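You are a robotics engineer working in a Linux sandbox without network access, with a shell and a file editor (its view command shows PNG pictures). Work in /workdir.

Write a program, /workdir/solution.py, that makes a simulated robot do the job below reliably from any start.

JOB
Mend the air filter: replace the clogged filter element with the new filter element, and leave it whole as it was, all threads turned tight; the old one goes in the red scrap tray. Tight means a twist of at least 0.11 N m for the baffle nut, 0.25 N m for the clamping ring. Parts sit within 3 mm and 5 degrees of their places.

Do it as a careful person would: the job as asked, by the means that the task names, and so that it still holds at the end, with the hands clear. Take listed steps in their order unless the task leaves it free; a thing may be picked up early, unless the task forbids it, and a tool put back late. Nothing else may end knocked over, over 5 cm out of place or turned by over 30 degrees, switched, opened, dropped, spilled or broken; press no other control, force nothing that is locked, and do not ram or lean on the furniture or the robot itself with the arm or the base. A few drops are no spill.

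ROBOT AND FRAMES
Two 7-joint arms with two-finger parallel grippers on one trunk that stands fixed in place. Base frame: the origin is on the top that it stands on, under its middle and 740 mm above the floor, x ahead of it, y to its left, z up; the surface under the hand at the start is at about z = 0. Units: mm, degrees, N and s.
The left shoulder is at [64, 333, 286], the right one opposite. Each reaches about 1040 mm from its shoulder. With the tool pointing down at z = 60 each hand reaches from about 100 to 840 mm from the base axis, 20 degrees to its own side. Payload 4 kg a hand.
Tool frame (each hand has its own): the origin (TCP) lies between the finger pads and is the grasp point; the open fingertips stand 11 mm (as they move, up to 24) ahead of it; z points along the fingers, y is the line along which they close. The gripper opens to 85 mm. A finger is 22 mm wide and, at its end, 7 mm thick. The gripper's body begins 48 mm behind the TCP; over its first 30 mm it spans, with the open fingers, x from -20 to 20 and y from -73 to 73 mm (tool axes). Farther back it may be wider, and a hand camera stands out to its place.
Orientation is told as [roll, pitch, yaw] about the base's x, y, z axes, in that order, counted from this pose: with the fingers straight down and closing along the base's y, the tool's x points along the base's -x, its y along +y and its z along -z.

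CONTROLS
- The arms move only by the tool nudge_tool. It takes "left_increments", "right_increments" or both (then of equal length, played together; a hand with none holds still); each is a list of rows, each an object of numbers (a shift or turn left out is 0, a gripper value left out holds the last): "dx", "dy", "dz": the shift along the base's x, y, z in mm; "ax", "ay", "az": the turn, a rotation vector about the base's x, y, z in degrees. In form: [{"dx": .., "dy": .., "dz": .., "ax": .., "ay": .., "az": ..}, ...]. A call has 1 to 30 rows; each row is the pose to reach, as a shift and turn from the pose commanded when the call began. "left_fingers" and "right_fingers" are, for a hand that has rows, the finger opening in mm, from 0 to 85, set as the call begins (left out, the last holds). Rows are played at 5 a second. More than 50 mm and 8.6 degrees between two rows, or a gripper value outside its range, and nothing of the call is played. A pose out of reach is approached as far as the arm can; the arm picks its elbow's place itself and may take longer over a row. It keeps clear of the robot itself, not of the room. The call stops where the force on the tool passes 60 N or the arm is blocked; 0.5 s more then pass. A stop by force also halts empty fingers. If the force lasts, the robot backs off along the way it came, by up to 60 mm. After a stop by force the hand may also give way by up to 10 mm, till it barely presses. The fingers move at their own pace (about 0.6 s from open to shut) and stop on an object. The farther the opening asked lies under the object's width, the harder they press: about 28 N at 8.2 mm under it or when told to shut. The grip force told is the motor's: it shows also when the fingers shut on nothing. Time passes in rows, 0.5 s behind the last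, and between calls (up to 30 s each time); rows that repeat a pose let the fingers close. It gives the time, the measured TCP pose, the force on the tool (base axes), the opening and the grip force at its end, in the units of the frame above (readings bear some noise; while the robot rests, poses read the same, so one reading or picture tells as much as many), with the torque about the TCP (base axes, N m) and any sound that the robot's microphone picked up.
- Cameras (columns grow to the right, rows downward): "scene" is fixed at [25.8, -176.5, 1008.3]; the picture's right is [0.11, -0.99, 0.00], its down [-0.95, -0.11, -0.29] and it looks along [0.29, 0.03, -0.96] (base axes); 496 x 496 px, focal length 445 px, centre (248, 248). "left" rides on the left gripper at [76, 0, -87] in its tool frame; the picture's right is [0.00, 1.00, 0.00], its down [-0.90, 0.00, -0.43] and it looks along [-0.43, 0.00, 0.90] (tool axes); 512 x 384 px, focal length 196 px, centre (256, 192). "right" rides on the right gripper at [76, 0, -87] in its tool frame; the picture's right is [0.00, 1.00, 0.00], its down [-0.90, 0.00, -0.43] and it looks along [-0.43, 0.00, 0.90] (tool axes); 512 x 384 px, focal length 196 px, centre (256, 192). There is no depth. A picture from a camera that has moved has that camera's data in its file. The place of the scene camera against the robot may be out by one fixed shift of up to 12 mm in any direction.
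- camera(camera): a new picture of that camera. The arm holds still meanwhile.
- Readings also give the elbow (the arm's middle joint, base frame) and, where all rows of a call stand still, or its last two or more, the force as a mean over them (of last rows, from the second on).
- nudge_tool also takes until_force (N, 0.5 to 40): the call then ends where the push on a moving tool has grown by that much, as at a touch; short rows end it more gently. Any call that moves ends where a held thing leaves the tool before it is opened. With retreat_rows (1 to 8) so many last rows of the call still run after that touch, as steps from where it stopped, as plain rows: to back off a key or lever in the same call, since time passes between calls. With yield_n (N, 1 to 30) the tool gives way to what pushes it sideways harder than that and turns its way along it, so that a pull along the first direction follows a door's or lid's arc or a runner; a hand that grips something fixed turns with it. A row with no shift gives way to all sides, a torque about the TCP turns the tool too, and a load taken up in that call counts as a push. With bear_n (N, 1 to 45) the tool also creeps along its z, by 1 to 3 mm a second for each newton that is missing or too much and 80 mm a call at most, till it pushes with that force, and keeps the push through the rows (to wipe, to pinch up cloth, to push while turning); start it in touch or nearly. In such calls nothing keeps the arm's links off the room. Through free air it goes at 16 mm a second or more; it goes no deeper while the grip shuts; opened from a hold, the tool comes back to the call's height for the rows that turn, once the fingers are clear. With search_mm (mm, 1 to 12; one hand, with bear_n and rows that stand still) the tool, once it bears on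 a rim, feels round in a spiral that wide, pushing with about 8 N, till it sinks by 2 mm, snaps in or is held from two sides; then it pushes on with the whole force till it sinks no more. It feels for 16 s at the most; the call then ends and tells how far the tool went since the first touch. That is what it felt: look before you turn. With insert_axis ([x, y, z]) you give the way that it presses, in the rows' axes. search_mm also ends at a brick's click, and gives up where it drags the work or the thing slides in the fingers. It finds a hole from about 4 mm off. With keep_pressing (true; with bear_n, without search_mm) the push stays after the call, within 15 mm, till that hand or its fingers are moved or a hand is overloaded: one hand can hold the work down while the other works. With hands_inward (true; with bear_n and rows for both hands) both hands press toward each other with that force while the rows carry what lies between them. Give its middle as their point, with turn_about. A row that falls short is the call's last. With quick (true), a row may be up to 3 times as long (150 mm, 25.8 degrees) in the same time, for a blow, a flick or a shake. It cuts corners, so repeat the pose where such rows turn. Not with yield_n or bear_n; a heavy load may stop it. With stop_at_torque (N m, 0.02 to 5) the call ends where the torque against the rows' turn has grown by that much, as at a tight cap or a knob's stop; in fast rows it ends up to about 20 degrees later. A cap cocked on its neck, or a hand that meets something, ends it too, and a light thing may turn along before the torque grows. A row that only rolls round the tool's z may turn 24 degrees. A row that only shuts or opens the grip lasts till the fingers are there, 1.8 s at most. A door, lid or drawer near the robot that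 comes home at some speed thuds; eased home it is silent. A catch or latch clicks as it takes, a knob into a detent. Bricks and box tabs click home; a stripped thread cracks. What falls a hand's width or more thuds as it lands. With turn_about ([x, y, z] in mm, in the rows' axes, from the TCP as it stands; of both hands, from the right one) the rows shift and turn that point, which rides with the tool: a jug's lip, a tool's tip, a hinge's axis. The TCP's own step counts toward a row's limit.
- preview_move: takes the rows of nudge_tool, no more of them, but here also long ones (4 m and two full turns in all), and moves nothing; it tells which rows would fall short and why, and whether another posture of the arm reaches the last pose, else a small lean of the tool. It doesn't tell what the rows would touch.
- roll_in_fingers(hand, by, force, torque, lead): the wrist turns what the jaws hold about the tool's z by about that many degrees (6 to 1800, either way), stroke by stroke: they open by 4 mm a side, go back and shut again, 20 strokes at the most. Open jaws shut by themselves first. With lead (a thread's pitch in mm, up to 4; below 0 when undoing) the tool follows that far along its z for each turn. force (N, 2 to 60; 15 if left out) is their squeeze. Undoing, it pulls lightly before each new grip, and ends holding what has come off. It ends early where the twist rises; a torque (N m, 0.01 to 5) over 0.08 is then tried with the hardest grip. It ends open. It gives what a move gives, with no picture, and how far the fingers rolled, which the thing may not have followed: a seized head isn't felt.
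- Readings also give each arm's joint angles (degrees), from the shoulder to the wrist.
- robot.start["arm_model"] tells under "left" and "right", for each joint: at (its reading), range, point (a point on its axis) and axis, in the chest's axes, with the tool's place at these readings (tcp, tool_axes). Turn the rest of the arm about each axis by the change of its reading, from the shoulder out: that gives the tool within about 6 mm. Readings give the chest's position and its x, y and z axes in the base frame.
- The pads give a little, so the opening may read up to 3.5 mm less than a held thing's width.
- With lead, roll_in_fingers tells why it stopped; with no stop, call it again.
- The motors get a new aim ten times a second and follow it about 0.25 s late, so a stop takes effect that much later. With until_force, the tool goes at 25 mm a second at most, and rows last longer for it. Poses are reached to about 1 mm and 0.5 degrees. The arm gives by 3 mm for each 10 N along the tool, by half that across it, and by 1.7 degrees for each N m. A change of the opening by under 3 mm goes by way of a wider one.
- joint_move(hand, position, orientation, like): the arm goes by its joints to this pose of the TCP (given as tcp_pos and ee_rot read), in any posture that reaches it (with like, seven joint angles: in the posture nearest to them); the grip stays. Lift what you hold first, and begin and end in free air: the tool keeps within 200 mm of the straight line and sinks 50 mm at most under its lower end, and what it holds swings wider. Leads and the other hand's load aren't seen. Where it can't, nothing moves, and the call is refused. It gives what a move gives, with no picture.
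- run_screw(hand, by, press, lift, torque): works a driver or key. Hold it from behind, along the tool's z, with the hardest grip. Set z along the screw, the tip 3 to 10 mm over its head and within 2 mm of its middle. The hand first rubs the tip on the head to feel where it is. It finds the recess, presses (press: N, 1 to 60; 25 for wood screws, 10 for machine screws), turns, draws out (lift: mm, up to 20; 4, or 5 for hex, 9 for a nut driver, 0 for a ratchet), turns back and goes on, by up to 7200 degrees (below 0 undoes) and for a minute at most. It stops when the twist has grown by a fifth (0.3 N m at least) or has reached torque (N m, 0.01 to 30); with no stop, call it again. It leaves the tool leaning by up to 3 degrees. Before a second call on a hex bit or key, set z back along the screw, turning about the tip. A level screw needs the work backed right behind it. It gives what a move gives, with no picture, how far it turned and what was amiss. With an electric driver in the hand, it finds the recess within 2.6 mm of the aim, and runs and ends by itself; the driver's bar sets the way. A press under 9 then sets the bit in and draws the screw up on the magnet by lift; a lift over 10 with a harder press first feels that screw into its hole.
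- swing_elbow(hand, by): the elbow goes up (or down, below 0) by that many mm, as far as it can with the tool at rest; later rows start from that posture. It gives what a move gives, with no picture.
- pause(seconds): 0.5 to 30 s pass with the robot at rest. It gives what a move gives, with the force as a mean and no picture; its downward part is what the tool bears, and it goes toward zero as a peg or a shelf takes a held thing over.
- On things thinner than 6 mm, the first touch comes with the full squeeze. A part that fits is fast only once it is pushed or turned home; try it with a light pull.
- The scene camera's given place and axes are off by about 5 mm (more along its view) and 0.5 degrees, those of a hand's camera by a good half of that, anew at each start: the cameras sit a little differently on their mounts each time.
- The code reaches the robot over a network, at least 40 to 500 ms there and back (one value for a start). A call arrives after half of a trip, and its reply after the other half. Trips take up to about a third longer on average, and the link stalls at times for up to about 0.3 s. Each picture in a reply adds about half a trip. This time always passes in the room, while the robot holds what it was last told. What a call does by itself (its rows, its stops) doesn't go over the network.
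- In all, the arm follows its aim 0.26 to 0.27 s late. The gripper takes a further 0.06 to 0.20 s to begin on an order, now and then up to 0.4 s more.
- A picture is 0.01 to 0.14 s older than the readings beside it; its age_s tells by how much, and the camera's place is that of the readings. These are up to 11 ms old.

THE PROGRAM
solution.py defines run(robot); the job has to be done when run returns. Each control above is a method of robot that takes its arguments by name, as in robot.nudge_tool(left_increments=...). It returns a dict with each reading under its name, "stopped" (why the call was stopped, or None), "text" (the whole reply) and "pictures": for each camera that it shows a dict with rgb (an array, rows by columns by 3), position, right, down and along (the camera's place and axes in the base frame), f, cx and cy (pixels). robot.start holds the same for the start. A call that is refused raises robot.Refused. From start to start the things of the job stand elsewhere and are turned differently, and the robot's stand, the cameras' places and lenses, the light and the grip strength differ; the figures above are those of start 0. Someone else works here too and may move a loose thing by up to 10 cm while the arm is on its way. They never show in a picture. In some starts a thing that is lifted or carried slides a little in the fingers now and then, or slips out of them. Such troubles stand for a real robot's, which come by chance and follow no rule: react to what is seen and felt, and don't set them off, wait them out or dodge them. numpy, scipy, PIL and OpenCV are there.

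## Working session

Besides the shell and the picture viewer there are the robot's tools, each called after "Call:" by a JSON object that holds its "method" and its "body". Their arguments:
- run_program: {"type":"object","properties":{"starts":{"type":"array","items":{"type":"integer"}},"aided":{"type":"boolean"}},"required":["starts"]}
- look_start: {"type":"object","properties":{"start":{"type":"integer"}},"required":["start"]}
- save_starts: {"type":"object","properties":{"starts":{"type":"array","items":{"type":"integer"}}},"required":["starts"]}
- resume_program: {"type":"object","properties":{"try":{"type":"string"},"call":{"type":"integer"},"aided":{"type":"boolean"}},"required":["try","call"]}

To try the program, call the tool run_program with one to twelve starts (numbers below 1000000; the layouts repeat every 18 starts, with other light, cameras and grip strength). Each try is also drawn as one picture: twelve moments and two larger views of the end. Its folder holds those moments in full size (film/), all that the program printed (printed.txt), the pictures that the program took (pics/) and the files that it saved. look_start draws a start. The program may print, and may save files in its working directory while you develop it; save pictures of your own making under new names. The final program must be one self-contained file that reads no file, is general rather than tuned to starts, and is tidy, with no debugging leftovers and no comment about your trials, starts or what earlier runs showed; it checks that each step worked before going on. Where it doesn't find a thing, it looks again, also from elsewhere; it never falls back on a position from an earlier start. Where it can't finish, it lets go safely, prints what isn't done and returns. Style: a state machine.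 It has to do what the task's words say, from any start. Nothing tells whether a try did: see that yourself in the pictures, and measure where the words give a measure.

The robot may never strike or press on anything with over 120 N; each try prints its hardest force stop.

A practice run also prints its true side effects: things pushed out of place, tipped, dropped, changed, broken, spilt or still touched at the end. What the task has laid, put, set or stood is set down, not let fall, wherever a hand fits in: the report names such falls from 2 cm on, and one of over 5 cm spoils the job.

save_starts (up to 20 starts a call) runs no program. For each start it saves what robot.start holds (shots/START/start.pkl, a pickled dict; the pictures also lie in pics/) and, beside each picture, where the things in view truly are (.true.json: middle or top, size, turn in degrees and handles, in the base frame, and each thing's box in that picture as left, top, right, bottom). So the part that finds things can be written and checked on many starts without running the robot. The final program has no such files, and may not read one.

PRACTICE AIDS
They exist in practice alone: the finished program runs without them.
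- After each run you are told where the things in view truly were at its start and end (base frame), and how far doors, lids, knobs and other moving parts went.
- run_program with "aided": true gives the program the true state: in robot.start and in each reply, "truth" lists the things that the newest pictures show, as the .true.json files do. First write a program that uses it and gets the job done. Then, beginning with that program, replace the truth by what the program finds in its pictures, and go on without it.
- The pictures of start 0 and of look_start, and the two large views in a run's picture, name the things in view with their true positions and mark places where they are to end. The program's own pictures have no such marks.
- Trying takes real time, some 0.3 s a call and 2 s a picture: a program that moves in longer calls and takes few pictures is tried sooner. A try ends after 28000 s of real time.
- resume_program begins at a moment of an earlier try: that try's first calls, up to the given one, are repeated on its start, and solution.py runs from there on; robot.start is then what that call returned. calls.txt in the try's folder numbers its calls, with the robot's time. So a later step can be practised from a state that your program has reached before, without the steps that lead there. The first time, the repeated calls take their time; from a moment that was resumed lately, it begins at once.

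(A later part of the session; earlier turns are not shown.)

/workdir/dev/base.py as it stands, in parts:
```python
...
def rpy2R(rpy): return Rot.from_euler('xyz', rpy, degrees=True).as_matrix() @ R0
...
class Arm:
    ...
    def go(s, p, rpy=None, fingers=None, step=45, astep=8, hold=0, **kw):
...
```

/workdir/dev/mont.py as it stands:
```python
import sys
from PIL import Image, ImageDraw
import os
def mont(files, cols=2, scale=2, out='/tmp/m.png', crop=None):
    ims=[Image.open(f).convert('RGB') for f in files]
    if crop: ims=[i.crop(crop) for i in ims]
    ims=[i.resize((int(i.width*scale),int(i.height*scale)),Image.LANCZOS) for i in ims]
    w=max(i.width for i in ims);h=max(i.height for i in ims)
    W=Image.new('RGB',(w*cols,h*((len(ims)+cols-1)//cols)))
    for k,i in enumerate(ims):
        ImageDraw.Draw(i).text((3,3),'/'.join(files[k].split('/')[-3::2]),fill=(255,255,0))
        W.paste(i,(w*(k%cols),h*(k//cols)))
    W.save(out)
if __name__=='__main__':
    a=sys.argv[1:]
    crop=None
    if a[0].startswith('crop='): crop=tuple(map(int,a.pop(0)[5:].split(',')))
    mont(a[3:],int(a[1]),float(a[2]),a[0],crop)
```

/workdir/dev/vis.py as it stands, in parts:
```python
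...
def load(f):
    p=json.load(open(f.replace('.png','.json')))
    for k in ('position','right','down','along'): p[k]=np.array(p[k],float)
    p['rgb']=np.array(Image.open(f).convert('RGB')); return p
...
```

View /tmp/m.png

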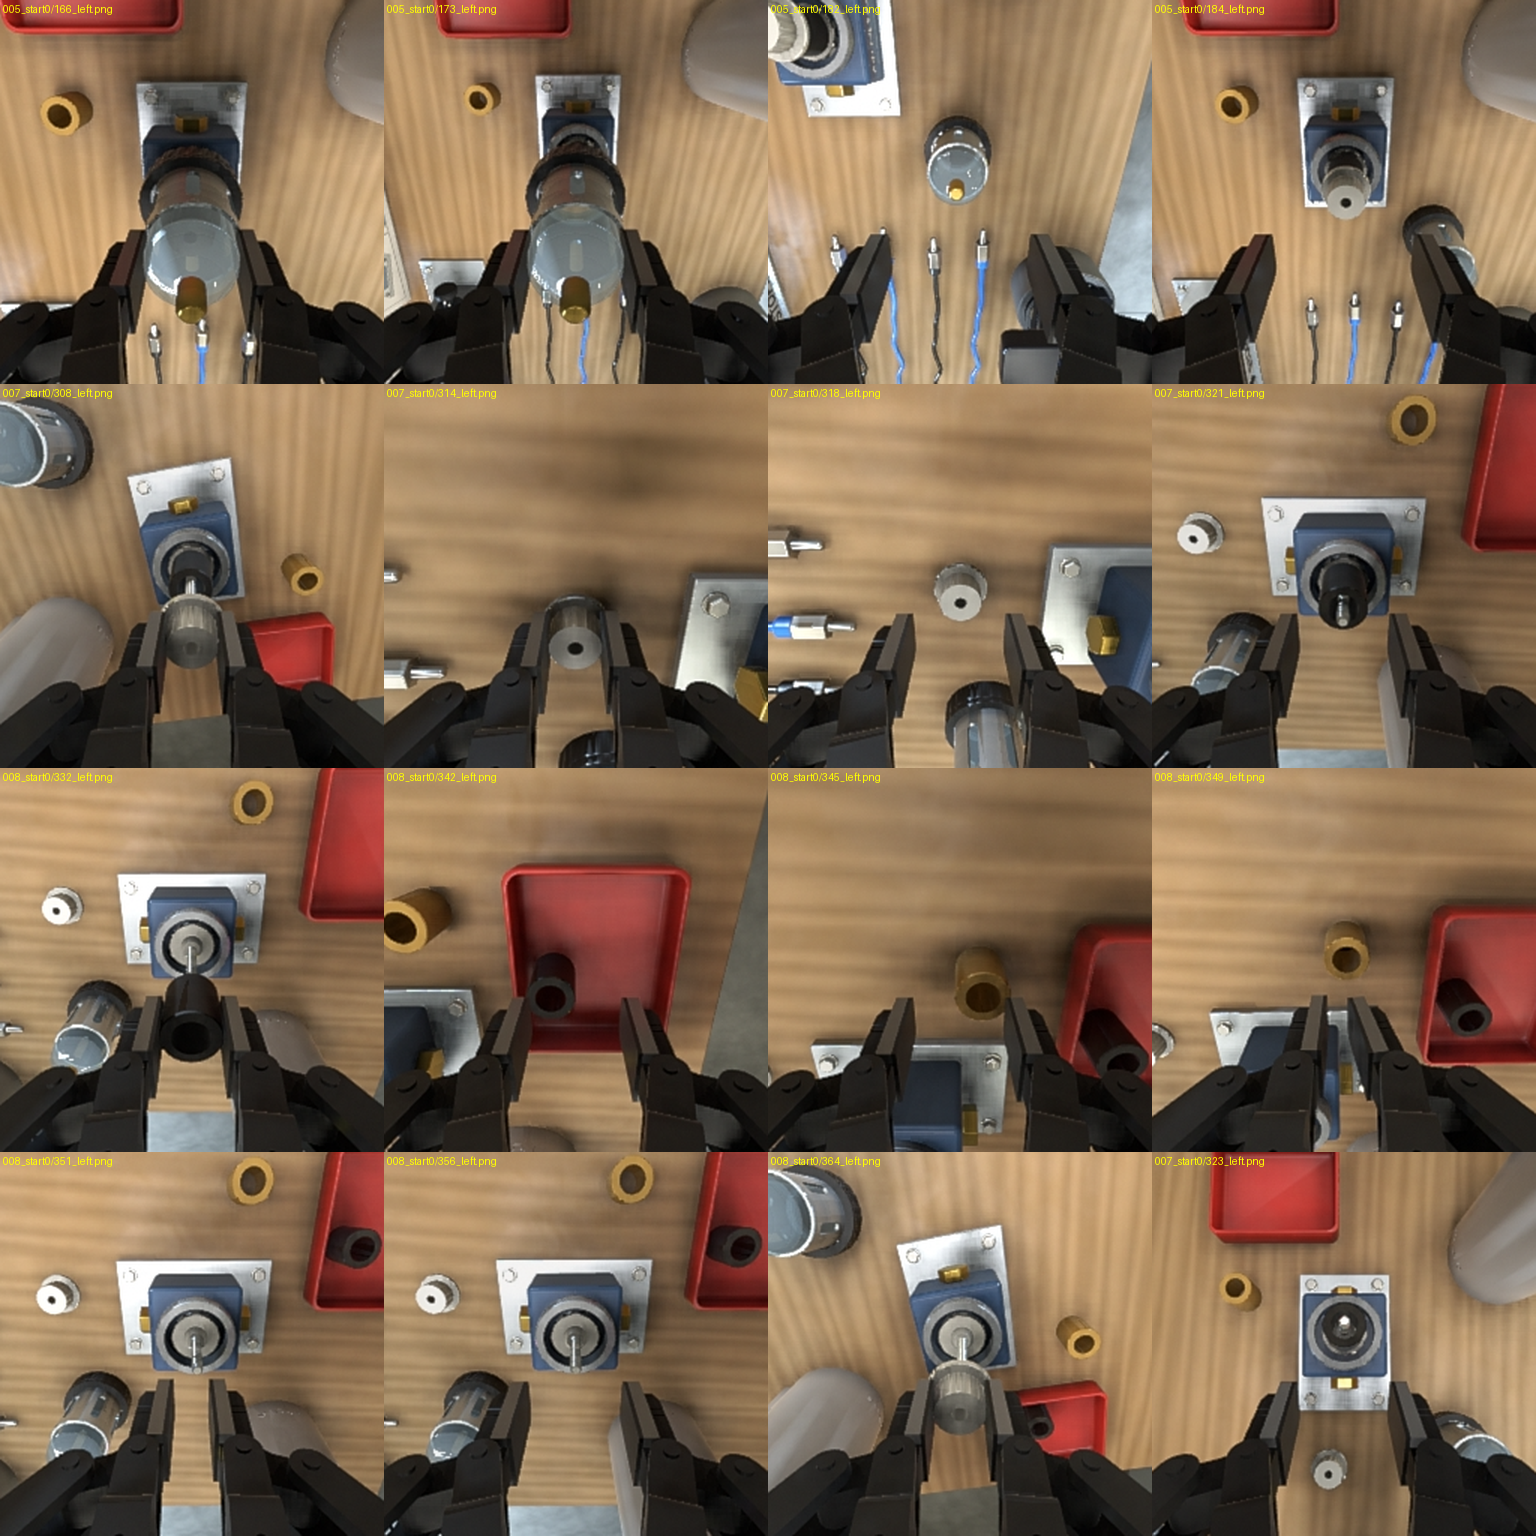

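```bash
cd /workdir && ls shots/0/pics; python3 dev/mont.py /tmp/m.png 3 1 shots/{0,6,16}/pics/*scene.png shots/{0,6,16}/pics/*right.png; python3 - <<'E'
import pickle,numpy as np
for i in range(18):
    d=pickle.load(open(f'/workdir/shots/{i}/start.pkl','rb'))
    print(i,d['left_tcp_pos'],d['left_ee_rot'],d['right_tcp_pos'],d['right_ee_rot'],d['chest position'],d['left_joint angles'][6])
print(d['arm_model']['right']); print({k:(v if k!='rgb' else v.shape) for k,v in d['pictures']['left'].items()})
E
```

```text
000_left.json
000_left.png
000_left.true.json
000_right.json
000_right.png
000_right.true.json
000_scene.json
000_scene.png
000_scene.true.json
0 [375.0, -25.4, 447.5] [-0.1, -0.1, 0.0] [350.6, -459.2, 367.1] [0.0, 0.0, 0.0] [0.2, 0.1, 285.7] 133.0
1 [453.7, -76.3, 380.1] [-0.1, 0.0, 0.1] [367.8, -508.6, 337.9] [0.0, 0.0, 0.0] [0.1, 0.0, 285.8] 138.7
2 [374.1, -39.1, 447.0] [0.0, 0.0, 0.0] [328.5, -432.6, 445.2] [0.0, 0.0, 0.0] [0.1, 0.3, 286.0] 130.5
3 [459.2, -23.6, 400.6] [0.0, 0.0, 0.0] [401.8, -444.8, 368.4] [-0.1, -0.1, 0.1] [0.1, -0.1, 285.7] 137.5
4 [374.0, -41.6, 447.1] [0.0, 0.0, 0.0] [386.3, -555.1, 403.7] [0.0, 0.0, 0.0] [0.2, 0.1, 285.9] 131.6
5 [374.6, -33.9, 447.0] [0.0, 0.0, 0.0] [349.3, -521.2, 354.9] [0.0, 0.0, 0.0] [0.0, 0.0, 285.9] 132.1
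6 [373.6, -47.3, 447.1] [0.0, 0.0, 0.0] [391.2, -490.1, 366.1] [0.0, 0.0, 0.0] [0.0, -0.1, 285.9] 129.9
7 [375.8, -7.2, 447.0] [0.0, 0.0, 0.0] [305.6, -449.7, 418.4] [0.0, 0.0, 0.0] [-0.3, -0.1, 285.6] 134.4
8 [454.5, -70.1, 390.0] [0.0, 0.0, 0.0] [380.2, -498.6, 416.9] [0.0, 0.0, 0.0] [0.2, -0.1, 285.8] 138.5
9 [373.5, -47.9, 442.2] [-0.1, 0.0, 0.1] [321.1, -438.0, 435.3] [0.0, 0.0, 0.0] [0.1, 0.1, 285.7] 119.1
10 [371.8, -57.9, 447.1] [0.0, 0.0, 0.0] [321.8, -437.8, 434.4] [0.0, 0.0, 0.0] [0.2, -0.1, 285.7] 129.0
11 [458.2, -39.9, 369.4] [0.0, 0.0, 0.0] [318.7, -486.2, 401.6] [0.0, 0.0, 0.0] [-0.2, 0.0, 285.8] 136.0
12 [375.9, -8.8, 447.3] [0.0, 0.0, 0.0] [333.9, -497.1, 410.7] [0.0, 0.0, 0.0] [0.0, 0.1, 285.9] 134.3
13 [369.1, -72.6, 429.5] [0.0, 0.0, 0.0] [397.6, -435.6, 366.6] [-0.1, -0.1, 0.1] [0.2, -0.1, 285.9] 126.2
14 [373.1, -49.3, 447.1] [0.0, 0.0, 0.0] [324.6, -489.7, 419.8] [0.0, 0.0, 0.0] [-0.1, 0.1, 285.7] 129.7
15 [373.7, -43.2, 447.1] [0.0, 0.0, 0.0] [397.7, -484.8, 361.2] [0.1, 0.0, 0.0] [-0.1, 0.1, 285.8] 126.8
16 [376.0, -14.1, 447.1] [0.0, 0.0, 0.0] [364.3, -510.2, 339.4] [0.0, 0.0, 0.0] [0.1, -0.0, 285.8] 133.2
17 [454.5, -69.7, 369.4] [0.0, 0.0, 0.0] [310.8, -445.7, 409.2] [0.0, 0.0, 0.0] [-0.1, -0.1, 286.0] 138.1
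{'at': [-92.88, -8.34, -55.99, 91.35, -6.91, 93.31, -143.21], 'range': [[-175.0, 175.0], [-126.0, 126.0], [-175.0, 175.0], [2.0, 145.0], [-175.0, 175.0], [-117.0, 117.0], [-175.0, 175.0]], 'point': [[60.0, -330.0, -128.3], [54.6, -329.7, 0.0], [49.8, -298.9, 208.2], [55.2, -263.4, 415.6], [225.7, -382.9, 426.9], [310.5, -446.1, 433.0], [310.6, -445.9, 265.5]], 'axis': [[0.0, 0.0, 1.0], [0.9987, -0.0502, 0.0], [-0.0073, -0.1449, -0.9894], [0.5998, 0.7911, -0.1203], [-0.7997, 0.5975, -0.0578], [0.5986, 0.8011, -0.0001], [0.0, 0.0001, 1.0]], 'slides': [False, False, False, False, False, False, False], 'tcp': [310.6, -446.0, 123.5], 'tool_axes': [[-1.0, -0.0004, 0.0], [-0.0004, 1.0, -0.0001], [0.0, -0.0001, -1.0]]}
{'position': array([378.8, -69.3, 456.4]), 'right': array([-0.0027,  1.    , -0.0025]), 'down': array([0.9022, 0.0036, 0.4312]), 'along': array([ 0.4312, -0.0011, -0.9022]), 'f': 196.1, 'cx': 256.0, 'cy': 192.0, 'age_s': 0.049, 'rgb': (384, 512, 3)}
```

View /tmp/m.png

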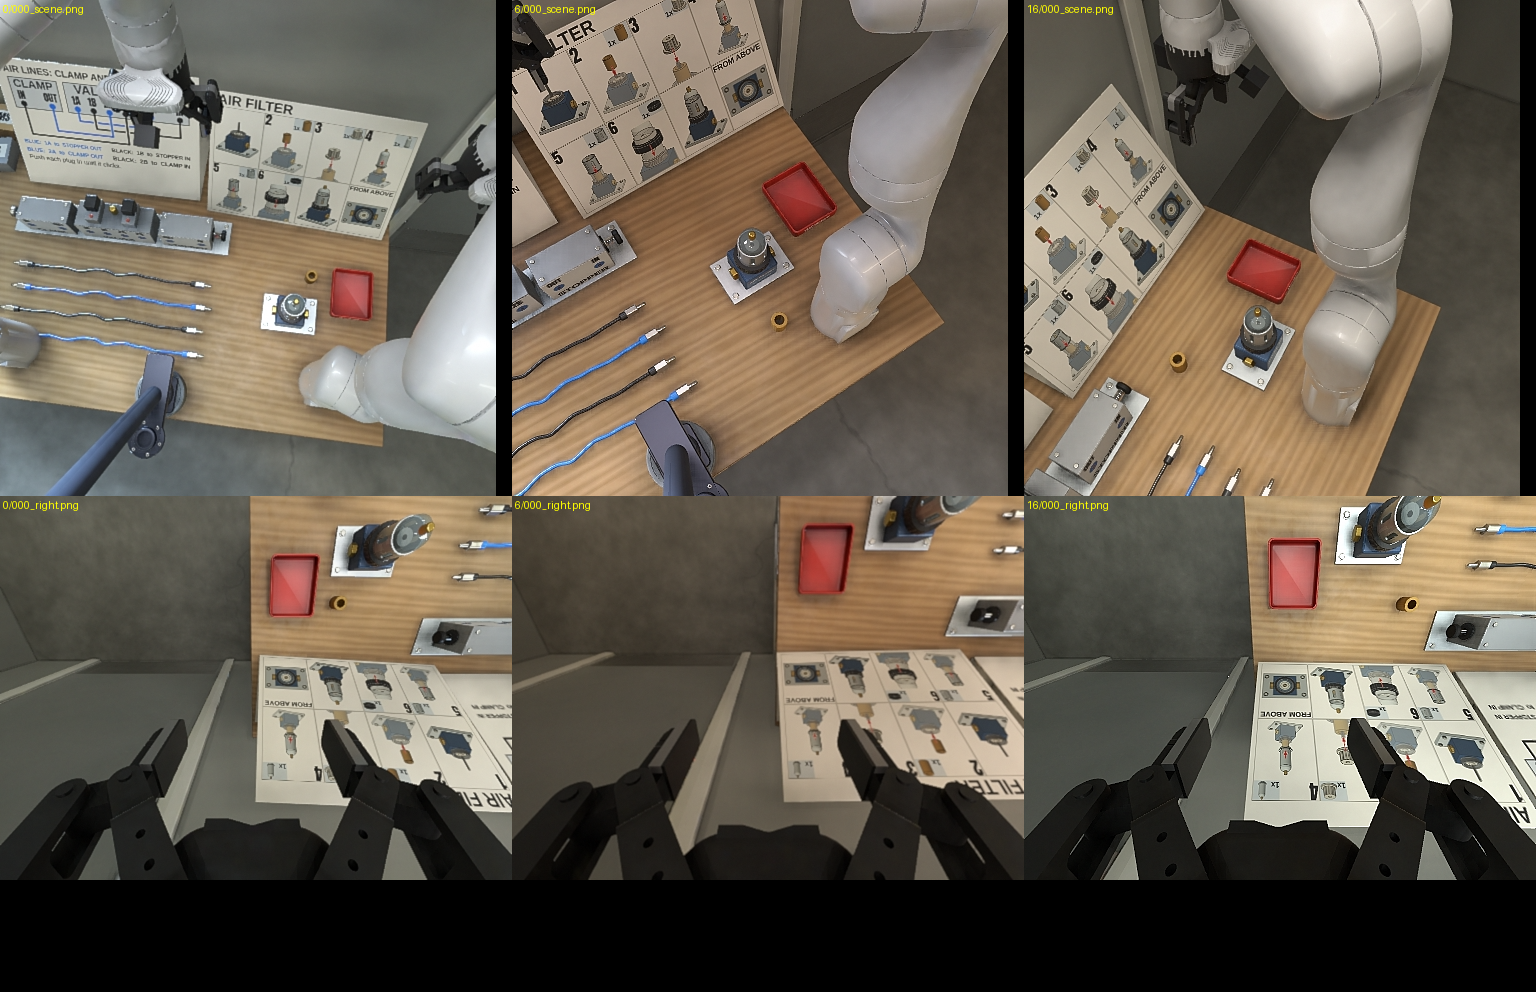

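```bash
cd /workdir && grep -m1 "^set" runs/014_start22/log.txt | cut -c170-700; cat > dev/e11.py <<'E'
def run(robot):
    L = Arm(robot, 'left'); Rr=Arm(robot,'right'); f=open('log.txt','w')
    r=Rr.go([230,-720,430],[0,0,-30]); print(r['text'],file=f)
    rng=np.random.default_rng(0)
    L.go([260,-150,330],[0,0,90]); robot.camera(camera='scene')
    for k in range(8):
        p=np.array([200,-250,200])+rng.uniform(-30,30,3); yaw=rng.uniform(90,250)
        L.go(p,[0,0,yaw],hold=1); R=L.R
        out=[]
        for i in range(5):
            e=p-np.array(L.last['left_tcp_pos']); a=Rot.from_matrix(R@rpy2R(L.last['left_ee_rot']).T).as_rotvec(degrees=True)
            out.append(f"{np.round(e,1)}{np.linalg.norm(a):.1f}")
            g=1.0 if k%2 else 0.7
            L.last=robot.nudge_tool(left_increments=[dict(zip(('dx','dy','dz','ax','ay','az'),map(float,np.r_[e,a]*g)))]*2)
        print(g,*out,file=f)
    print(robot.pause(seconds=2)['text'],file=f)
    print([robot.pause(seconds=0.5)['left_ft_torque'][2] for i in range(20)],file=f)
    print([robot.pause(seconds=3)['left_ft_torque'][2] for i in range(20)],file=f)
    print(robot.preview_move(left_increments=[dict(dx=-100,dy=0,dz=0),dict(dx=-130,dy=-30,dz=-100)]),file=f)
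E
cat dev/base.py dev/e11.py > solution.py
```

```text
 on the tool changed by as much as was asked; the commanded pose now lies on the row's line, as far along as the tool got"]
```

Call:
{"method": "run_program", "body": {"starts": [16], "aided": true}}

```text
start 16: the program ran to its end; ended at 167 s after 93 calls; force stops 0; side effects: none; picture: runs/015_start16/film.png
truly, at the start (base frame, mm): new filter element middle [306.0, -266.0, 16.0], turned -92.0 degrees; filter bowl middle [200.0, -350.0, 111.0], turned -90.0 degrees; bowl guard middle [200.0, -350.0, 97.0], turned -90.0 degrees; baffle nut middle [200.0, -350.0, 106.0], turned -90.0 degrees; clamping ring middle [200.0, -350.0, 68.0], turned -90.0 degrees; red scrap tray top [260.0, -485.0, 4.0], turned -90.0 degrees; leaflet middle [524.0, -349.0, 133.0], turned -91.0 degrees; scrap tray middle [260.0, -485.0, 13.0], turned -90.0 degrees; piping chart middle [544.0, 100.0, 133.0], turned -90.0 degrees
truly, at the end (base frame, mm): new filter element middle [306.0, -266.0, 16.0], turned -92.0 degrees; filter bowl middle [200.0, -350.0, 111.0], turned -90.0 degrees; bowl guard middle [200.0, -350.0, 97.0], turned -90.0 degrees; baffle nut middle [200.0, -350.0, 106.0], turned -90.0 degrees; clamping ring middle [200.0, -350.0, 68.0], turned -90.0 degrees; red scrap tray top [260.0, -485.0, 4.0], turned -90.0 degrees; blue tube plug middle [189.0, -153.0, 7.0], turned -90.0 degrees; black tube plug middle [241.0, -144.0, 7.0], turned -90.0 degrees; black tube plug middle [137.0, -141.0, 7.0], turned -90.0 degrees; blue tube plug middle [85.0, -151.0, 7.0], turned -90.0 degrees; scrap tray middle [260.0, -485.0, 13.0], turned -90.0 degrees; leaflet middle [524.0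, -349.0, 133.0], turned -91.0 degrees
```

```bash
cd /workdir && cut -c1-900 runs/015*/log.txt
```

```text
time_s: 2.6
left_tcp_pos: [376.0, -14.1, 447.0]
left_ee_rot: [0.0, 0.0, 0.0]
left_force: [0.4, -0.7, 0.4]
left_ft_torque: [0.0, 0.0, 0.0]
left_width: 85.3
left_gripper_force: 0.0
left_joint angles: [48.1, 22.9, 1.6, 51.7, -0.6, 105.4, 133.2]
left_elbow: [175.2, 211.0, 674.8]
right_tcp_pos: [230.5, -717.1, 428.2]
right_ee_rot: [0.0, -0.1, -30.1]
right_force: [-0.2, 0.1, -0.7]
right_ft_torque: [-0.01, 0.01, -0.03]
right_width: 85.2
right_gripper_force: 0.0
right_joint angles: [-34.8, 18.1, 48.6, 67.4, -13.7, 100.0, -130.6]
right_elbow: [167.5, -412.6, 684.3]
right joints allow a turn about the tool's z of: [70.0, -320.0]
chest position: [0.1, -0.0, 285.8]
chest axes: [[1.0, 0.0, 0.0], [0.0, 1.0, 0.0], [0.0, 0.0, 1.0]]
0.7 [ 1.4 -1.3 -0.5]0.2 [ 0.  -0.4 -0.1]0.3 [-0.7  0.5 -0.1]0.2 [ 0.6 -0.1  0.7]0.2 [-0.4  0.3  0.2]0.3
1.0 [-0.4  0.7  0.6]0.2 [ 0.1 -0.1 -0.4]0.2 [-0.3  0.8 -0.3]0.5 [-0.  -0.1 -0.3]0.2 [ 0.1 -0.  -0.4]0.2
0.7 [-0.4 -0.7 -0.2]0.4 [-0.2 -0.9  1. ]0.1 [0.5 0.8 0.1]0.1 [-0.6  0.  -0. ]0.4 [ 0.5 -0.2  1. ]0.1
1.0 [ 0.  -0.2 -0.1]0.2 [ 0.2 -0.3 -0.1]0.1 [-0.6  0.5 -0.9]0.1 [0.7 0.6 0.5]0.1 [-0.4 -0.1  0.6]0.4
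0.7 [ 0.1  0.2 -0.9]0.4 [-0.   0.3 -0.7]0.2 [ 0.5 -0.7  0.4]0.3 [0.1 0.1 0.5]0.3 [ 0.2  0.2 -0.4]0.2
1.0 [-0.9 -0.6  0.3]0.3 [-0.  -0.4  0.1]0.3 [-0.5  0.6  0.2]0.4 [ 0.8 -0.   0.2]0.3 [-0.3 -0.3  0.3]0.3
0.7 [ 0.4  0.  -1.7]0.2 [0.5 0.2 0. ]0.2 [0.1 0.2 1.2]0.2 [ 0.2  0.2 -0.4]0.2 [ 0.2  0.2 -0.3]0.2
1.0 [-0.8 -0.1 -0.1]0.3 [ 0.6 -0.8  0.8]0.2 [-0.8 -0.4 -1. ]0.4 [0.4 0.3 0.2]0.2 [-0.3  0.7  0.9]0.6
time_s: 71.7
left_tcp_pos: [210.8, -240.8, 211.5]
left_ee_rot: [0.0, 0.1, 152.1]
left_force: [-0.1, -0.1, 0.6]
left_mean force: [0.01, -0.06, 0.08]
left_ft_torque: [-0.02, -0.02, -0.01]
left_width: 85.3
left_gripper_force: 0.1
left_joint angles: [87.9, 43.9, 27.7, 62.0, -19.2, 78.2, -35.2]
left_elbow: [77.1, 36.3, 587.7]
right_tcp_pos: [230.5, -717.2, 428.3]
right_ee_rot: [0.0, -0.1, -30.1]
right_force: [0.6, 0.7, -0.4]
right_mean force: [0.18, 0.13, 0.02]
right_ft_torque: [-0.01, 0.01, -0.02]
right_width: 85.2
right_gripper_force: 0.0
right_joint angles: [-34.8, 18.1, 48.6, 67.4, -13.7, 100.0, -130.6]
right_elbow: [167.4, -411.7, 685.3]
chest position: [0.1, -0.0, 285.8]
chest axes: [[1.0, 0.0, 0.0], [0.0, 1.0, 0.0], [0.0, 0.0, 1.0]]
[0.01, 0.01, -0.04, 0.01, -0.01, 0.02, 0.0, -0.04, -0.03, 0.0, -0.02, -0.01, 0.02, -0.01, 0.01, -0.01, 0.03, 0.01, 0.07, 0.02]
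[0.03, -0.02, 0.03, -0.02, 0.04, 0.01, -0.01, -0.02, 0.0, -0.02, 0.01, -0.02, -0.03, -0.03, 0.01, 0.02, -0.01, -0.02, 0.01, 0.03]
{'stopped': None, 'text': 'left hand would fall short: row 1, 2 (row 1: the arm would meet the other arm; short by 50.0 mm and 0.0 degrees; no clear posture reaches the last pose from here)', 'left hand would fall short': 'row 1, 2 (row 1: the arm would meet the other arm; short by 50.0 mm and 0.0 degrees; no clear posture reaches the last pose from here)', 'truth': [{'name': 'new filter element', 'centre': [306.0, -266.0, 16.0], 'size': [26.0, 26.0, 32.0], 'yaw': -92.0, 'tilt': 0, 'foot_top_z': [0.0, 32.0]}, {'name': 'filter bowl', 'centre': [200.0, -350.0, 111.0], 'size': [51.0, 51.0, 102.0], 'yaw': -90.0, 'tilt': 0, 'foot_top_z': [60.0, 162.0]}, {'name': 'bowl guard', 'centre': [200.0, -350.0, 97.0], 'size': [51.0, 51.0, 52.0], 'yaw': -90.0, 'tilt': 0, 'foot_top_z': [71.0, 123.0]}, {'name': 'baffle nut', 'centre': [200.0, -350.0, 106.0], 'size': [31.0, 31.0, 20.0], 'yaw': -90.0, 'tilt
```

```bash
mkdir -p /workdir/src && cd /workdir && cat > /tmp/t1.py <<'E'
import pickle,json,numpy as np,cv2,sys
sys.path.insert(0,'dev'); from vis import *
for i in range(18):
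    d=pickle.load(open(f'shots/{i}/start.pkl','rb')); out=[]
    for cam in ('scene','left','right'):
        p=d['pictures'][cam]; I=np.log(cv2.GaussianBlur(p['rgb'].astype(np.float32),(0,0),0.8)+6)
        a=I[...,0]-I[...,1]; b=I[...,1]-I[...,2]; l=I.mean(2)
        ok=(l>np.log(60))&(p['rgb'].max(2)<250)
        m=np.array([0.2,0.33])
        for r in (0.16,0.12,0.09,0.07,0.07):
            s=ok&(np.hypot(a-m[0],(b-m[1])*0.7)<r); m=np.array([np.median(a[s]),np.median(b[s])])
        out.append(f"{m[0]:.2f} {m[1]:.2f} L{np.exp(np.median(l[s])):.0f} n{s.mean():.2f} sd{a[s].std():.3f} {b[s].std():.3f}")
    print(i,' | '.join(out))
E
python3 /tmp/t1.py
```

```text
0 0.11 0.22 L139 n0.18 sd0.027 0.028 | 0.12 0.22 L153 n0.19 sd0.025 0.026 | 0.19 0.30 L137 n0.16 sd0.022 0.029
1 0.21 0.30 L128 n0.36 sd0.018 0.027 | 0.21 0.32 L144 n0.19 sd0.018 0.028 | 0.21 0.31 L139 n0.13 sd0.012 0.026
2 0.21 0.33 L118 n0.23 sd0.019 0.030 | 0.17 0.30 L151 n0.27 sd0.016 0.029 | 0.21 0.33 L140 n0.17 sd0.012 0.029
3 0.27 0.34 L116 n0.24 sd0.017 0.028 | 0.16 0.30 L137 n0.20 sd0.017 0.026 | 0.23 0.35 L107 n0.14 sd0.013 0.025
4 0.23 0.35 L130 n0.24 sd0.018 0.028 | 0.22 0.36 L148 n0.27 sd0.019 0.028 | 0.23 0.37 L126 n0.12 sd0.015 0.024
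5 0.24 0.30 L122 n0.38 sd0.018 0.027 | 0.18 0.27 L127 n0.27 sd0.017 0.029 | 0.22 0.30 L124 n0.15 sd0.013 0.025
6 0.23 0.29 L127 n0.23 sd0.026 0.029 | 0.20 0.29 L165 n0.16 sd0.026 0.029 | 0.09 0.15 L79 n0.57 sd0.016 0.023
7 0.20 0.32 L140 n0.27 sd0.015 0.029 | 0.17 0.31 L166 n0.28 sd0.017 0.033 | 0.23 0.36 L154 n0.20 sd0.013 0.025
8 0.26 0.31 L144 n0.26 sd0.016 0.030 | 0.17 0.27 L181 n0.18 sd0.013 0.028 | 0.24 0.30 L184 n0.09 sd0.015 0.027
9 0.23 0.35 L120 n0.32 sd0.018 0.027 | 0.24 0.38 L130 n0.26 sd0.020 0.029 | 0.19 0.35 L131 n0.18 sd0.015 0.029
10 0.08 0.15 L110 n0.54 sd0.019 0.035 | 0.16 0.28 L139 n0.16 sd0.030 0.035 | 0.08 0.17 L79 n0.55 sd0.018 0.029
11 0.22 0.32 L145 n0.37 sd0.021 0.031 | 0.24 0.33 L126 n0.22 sd0.022 0.036 | 0.23 0.34 L161 n0.18 sd0.012 0.025
12 0.19 0.27 L142 n0.29 sd0.015 0.032 | 0.21 0.31 L177 n0.25 sd0.016 0.029 | 0.22 0.29 L183 n0.12 sd0.014 0.033
13 0.24 0.29 L125 n0.30 sd0.018 0.028 | 0.24 0.31 L131 n0.26 sd0.019 0.029 | 0.21 0.27 L140 n0.15 sd0.015 0.026
14 0.22 0.30 L103 n0.26 sd0.018 0.027 | 0.16 0.30 L131 n0.28 sd0.021 0.032 | 0.18 0.31 L134 n0.18 sd0.016 0.029
15 0.22 0.34 L136 n0.23 sd0.017 0.029 | 0.22 0.34 L146 n0.26 sd0.016 0.029 | 0.22 0.37 L152 n0.13 sd0.012 0.026
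16 0.23 0.35 L128 n0.21 sd0.018 0.027 | 0.19 0.29 L147 n0.29 sd0.020 0.033 | 0.16 0.32 L159 n0.17 sd0.013 0.027
17 0.15 0.24 L151 n0.39 sd0.015 0.029 | 0.22 0.29 L148 n0.19 sd0.016 0.028 | 0.21 0.29 L177 n0.16 sd0.012 0.027
```

```bash
cd /workdir && cat > /tmp/t2.py <<'E'
import pickle,json,numpy as np,cv2,sys,glob
sys.path.insert(0,'dev'); from vis import *
def classes(rgb):
    I=np.log(cv2.GaussianBlur(rgb.astype(np.float32),(0,0),0.7)+6)
    a=I[...,0]-I[...,1]; b=I[...,1]-I[...,2]; l=I.mean(2)
    ok=(l>np.log(55))&(a+b>0.39)&(a>0.08)&(a<0.36)&(b>0.2)&(b<0.48)
    H,ea,eb=np.histogram2d(a[ok],b[ok],bins=(28,28),range=((0.08,0.36),(0.2,0.48)))
    i,j=np.unravel_index(cv2.GaussianBlur(H,(0,0),2).argmax(),H.shape)
    s=ok&(np.hypot(a-ea[i],b-eb[j])<0.08)
    a=a-np.median(a[s]);b=b-np.median(b[s]);l=l-np.median(l[s])
    out=np.zeros(rgb.shape,np.uint8)+np.uint8([90,70,40])
    out[0.55*a+0.83*b<-0.15]=(200,200,200)
    out[(0.55*a+0.83*b<-0.6)]=(0,0,255)
    out[(b>0.14)&(b>a)]=(255,255,0)
    out[(a>0.22)&(a>b+0.1)]=(255,0,0)
    out[l<-1.15]//=3
    return out
fs=[f'runs/011_start{s}/pics/{n}.png' for s,n in ((2,'004_left'),(10,'007_left'),(13,'009_left'),(10,'010_scene'))]+['runs/005_start0/pics/182_left.png','runs/007_start0/pics/318_left.png','runs/008_start0/pics/345_left.png','runs/008_start0/pics/356_left.png','runs/011_start16/pics/004_left.png']
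W=np.zeros((384*3,512*3,3),np.uint8)
for k,f in enumerate(fs):
    c=classes(np.array(Image.open(f).convert('RGB')))[:384]
    W[k//3*384:k//3*384+384,k%3*512:k%3*512+c.shape[1]]=c
Image.fromarray(W).save('/tmp/m.png')
E
python3 /tmp/t2.py
```

```text
Traceback (most recent call last):
  File "/tmp/t2.py", line 21, in <module>
    c=classes(np.array(Image.open(f).convert('RGB')))[:384]
                       ~~~~~~~~~~^^^
FileNotFoundError: [Errno 2] No such file or directory: 'runs/011_start13/pics/009_left.png'
```

View /tmp/m.png

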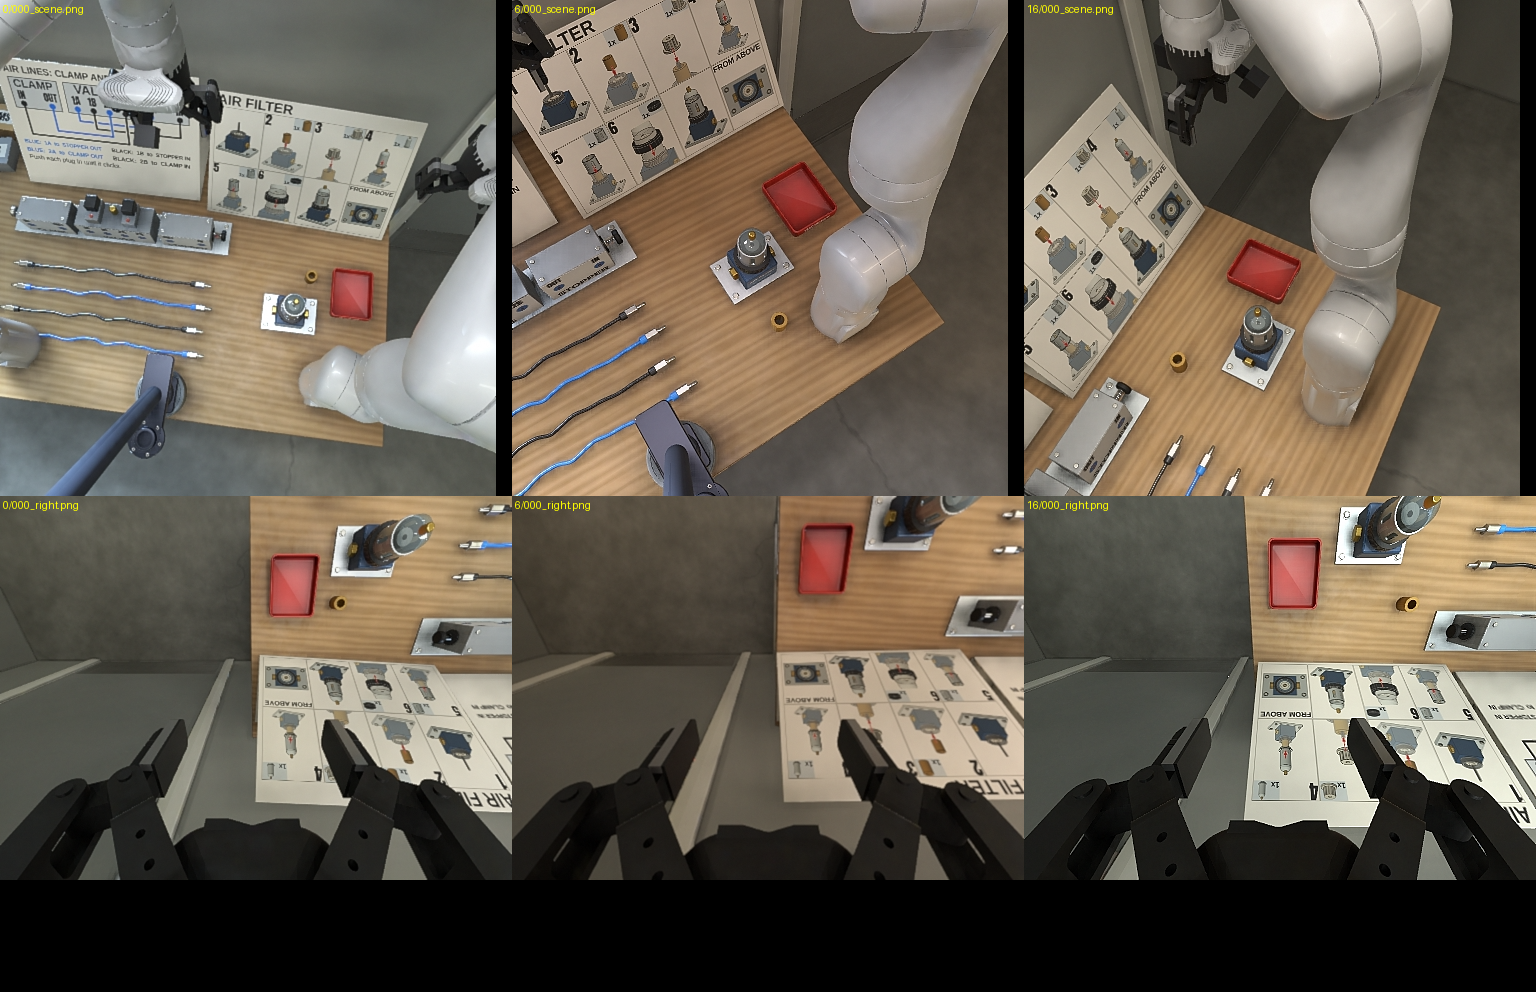

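```bash
cd /workdir && sed -i "s/(13,'009_left')/(13,'004_left')/" /tmp/t2.py && ls runs/011_start10/pics runs/011_start16/pics | grep png | tr '\n' ' ' && rm /tmp/m.png && python3 /tmp/t2.py && echo ok
```

```text
000_left.png 000_right.png 000_scene.png 002_left.png 005_left.png 007_left.png 010_left.png 011_scene.png 015_left.png 019_left.png 000_left.png 000_right.png 000_scene.png 002_left.png 005_left.png 007_left.png 010_left.png 011_scene.png 015_left.png 018_left.png Traceback (most recent call last):
  File "/tmp/t2.py", line 21, in <module>
    c=classes(np.array(Image.open(f).convert('RGB')))[:384]
                       ~~~~~~~~~~^^^
    fp = builtins.open(filename, "rb")
FileNotFoundError: [Errno 2] No such file or directory: 'runs/011_start13/pics/004_left.png'
```

```bash
cd /workdir && sed -i "s/(13,'004_left')/(13,'005_left')/; s/010_scene/011_scene/; s#start16/pics/004#start16/pics/005#" /tmp/t2.py && python3 /tmp/t2.py && echo ok
```

```text
ok
```

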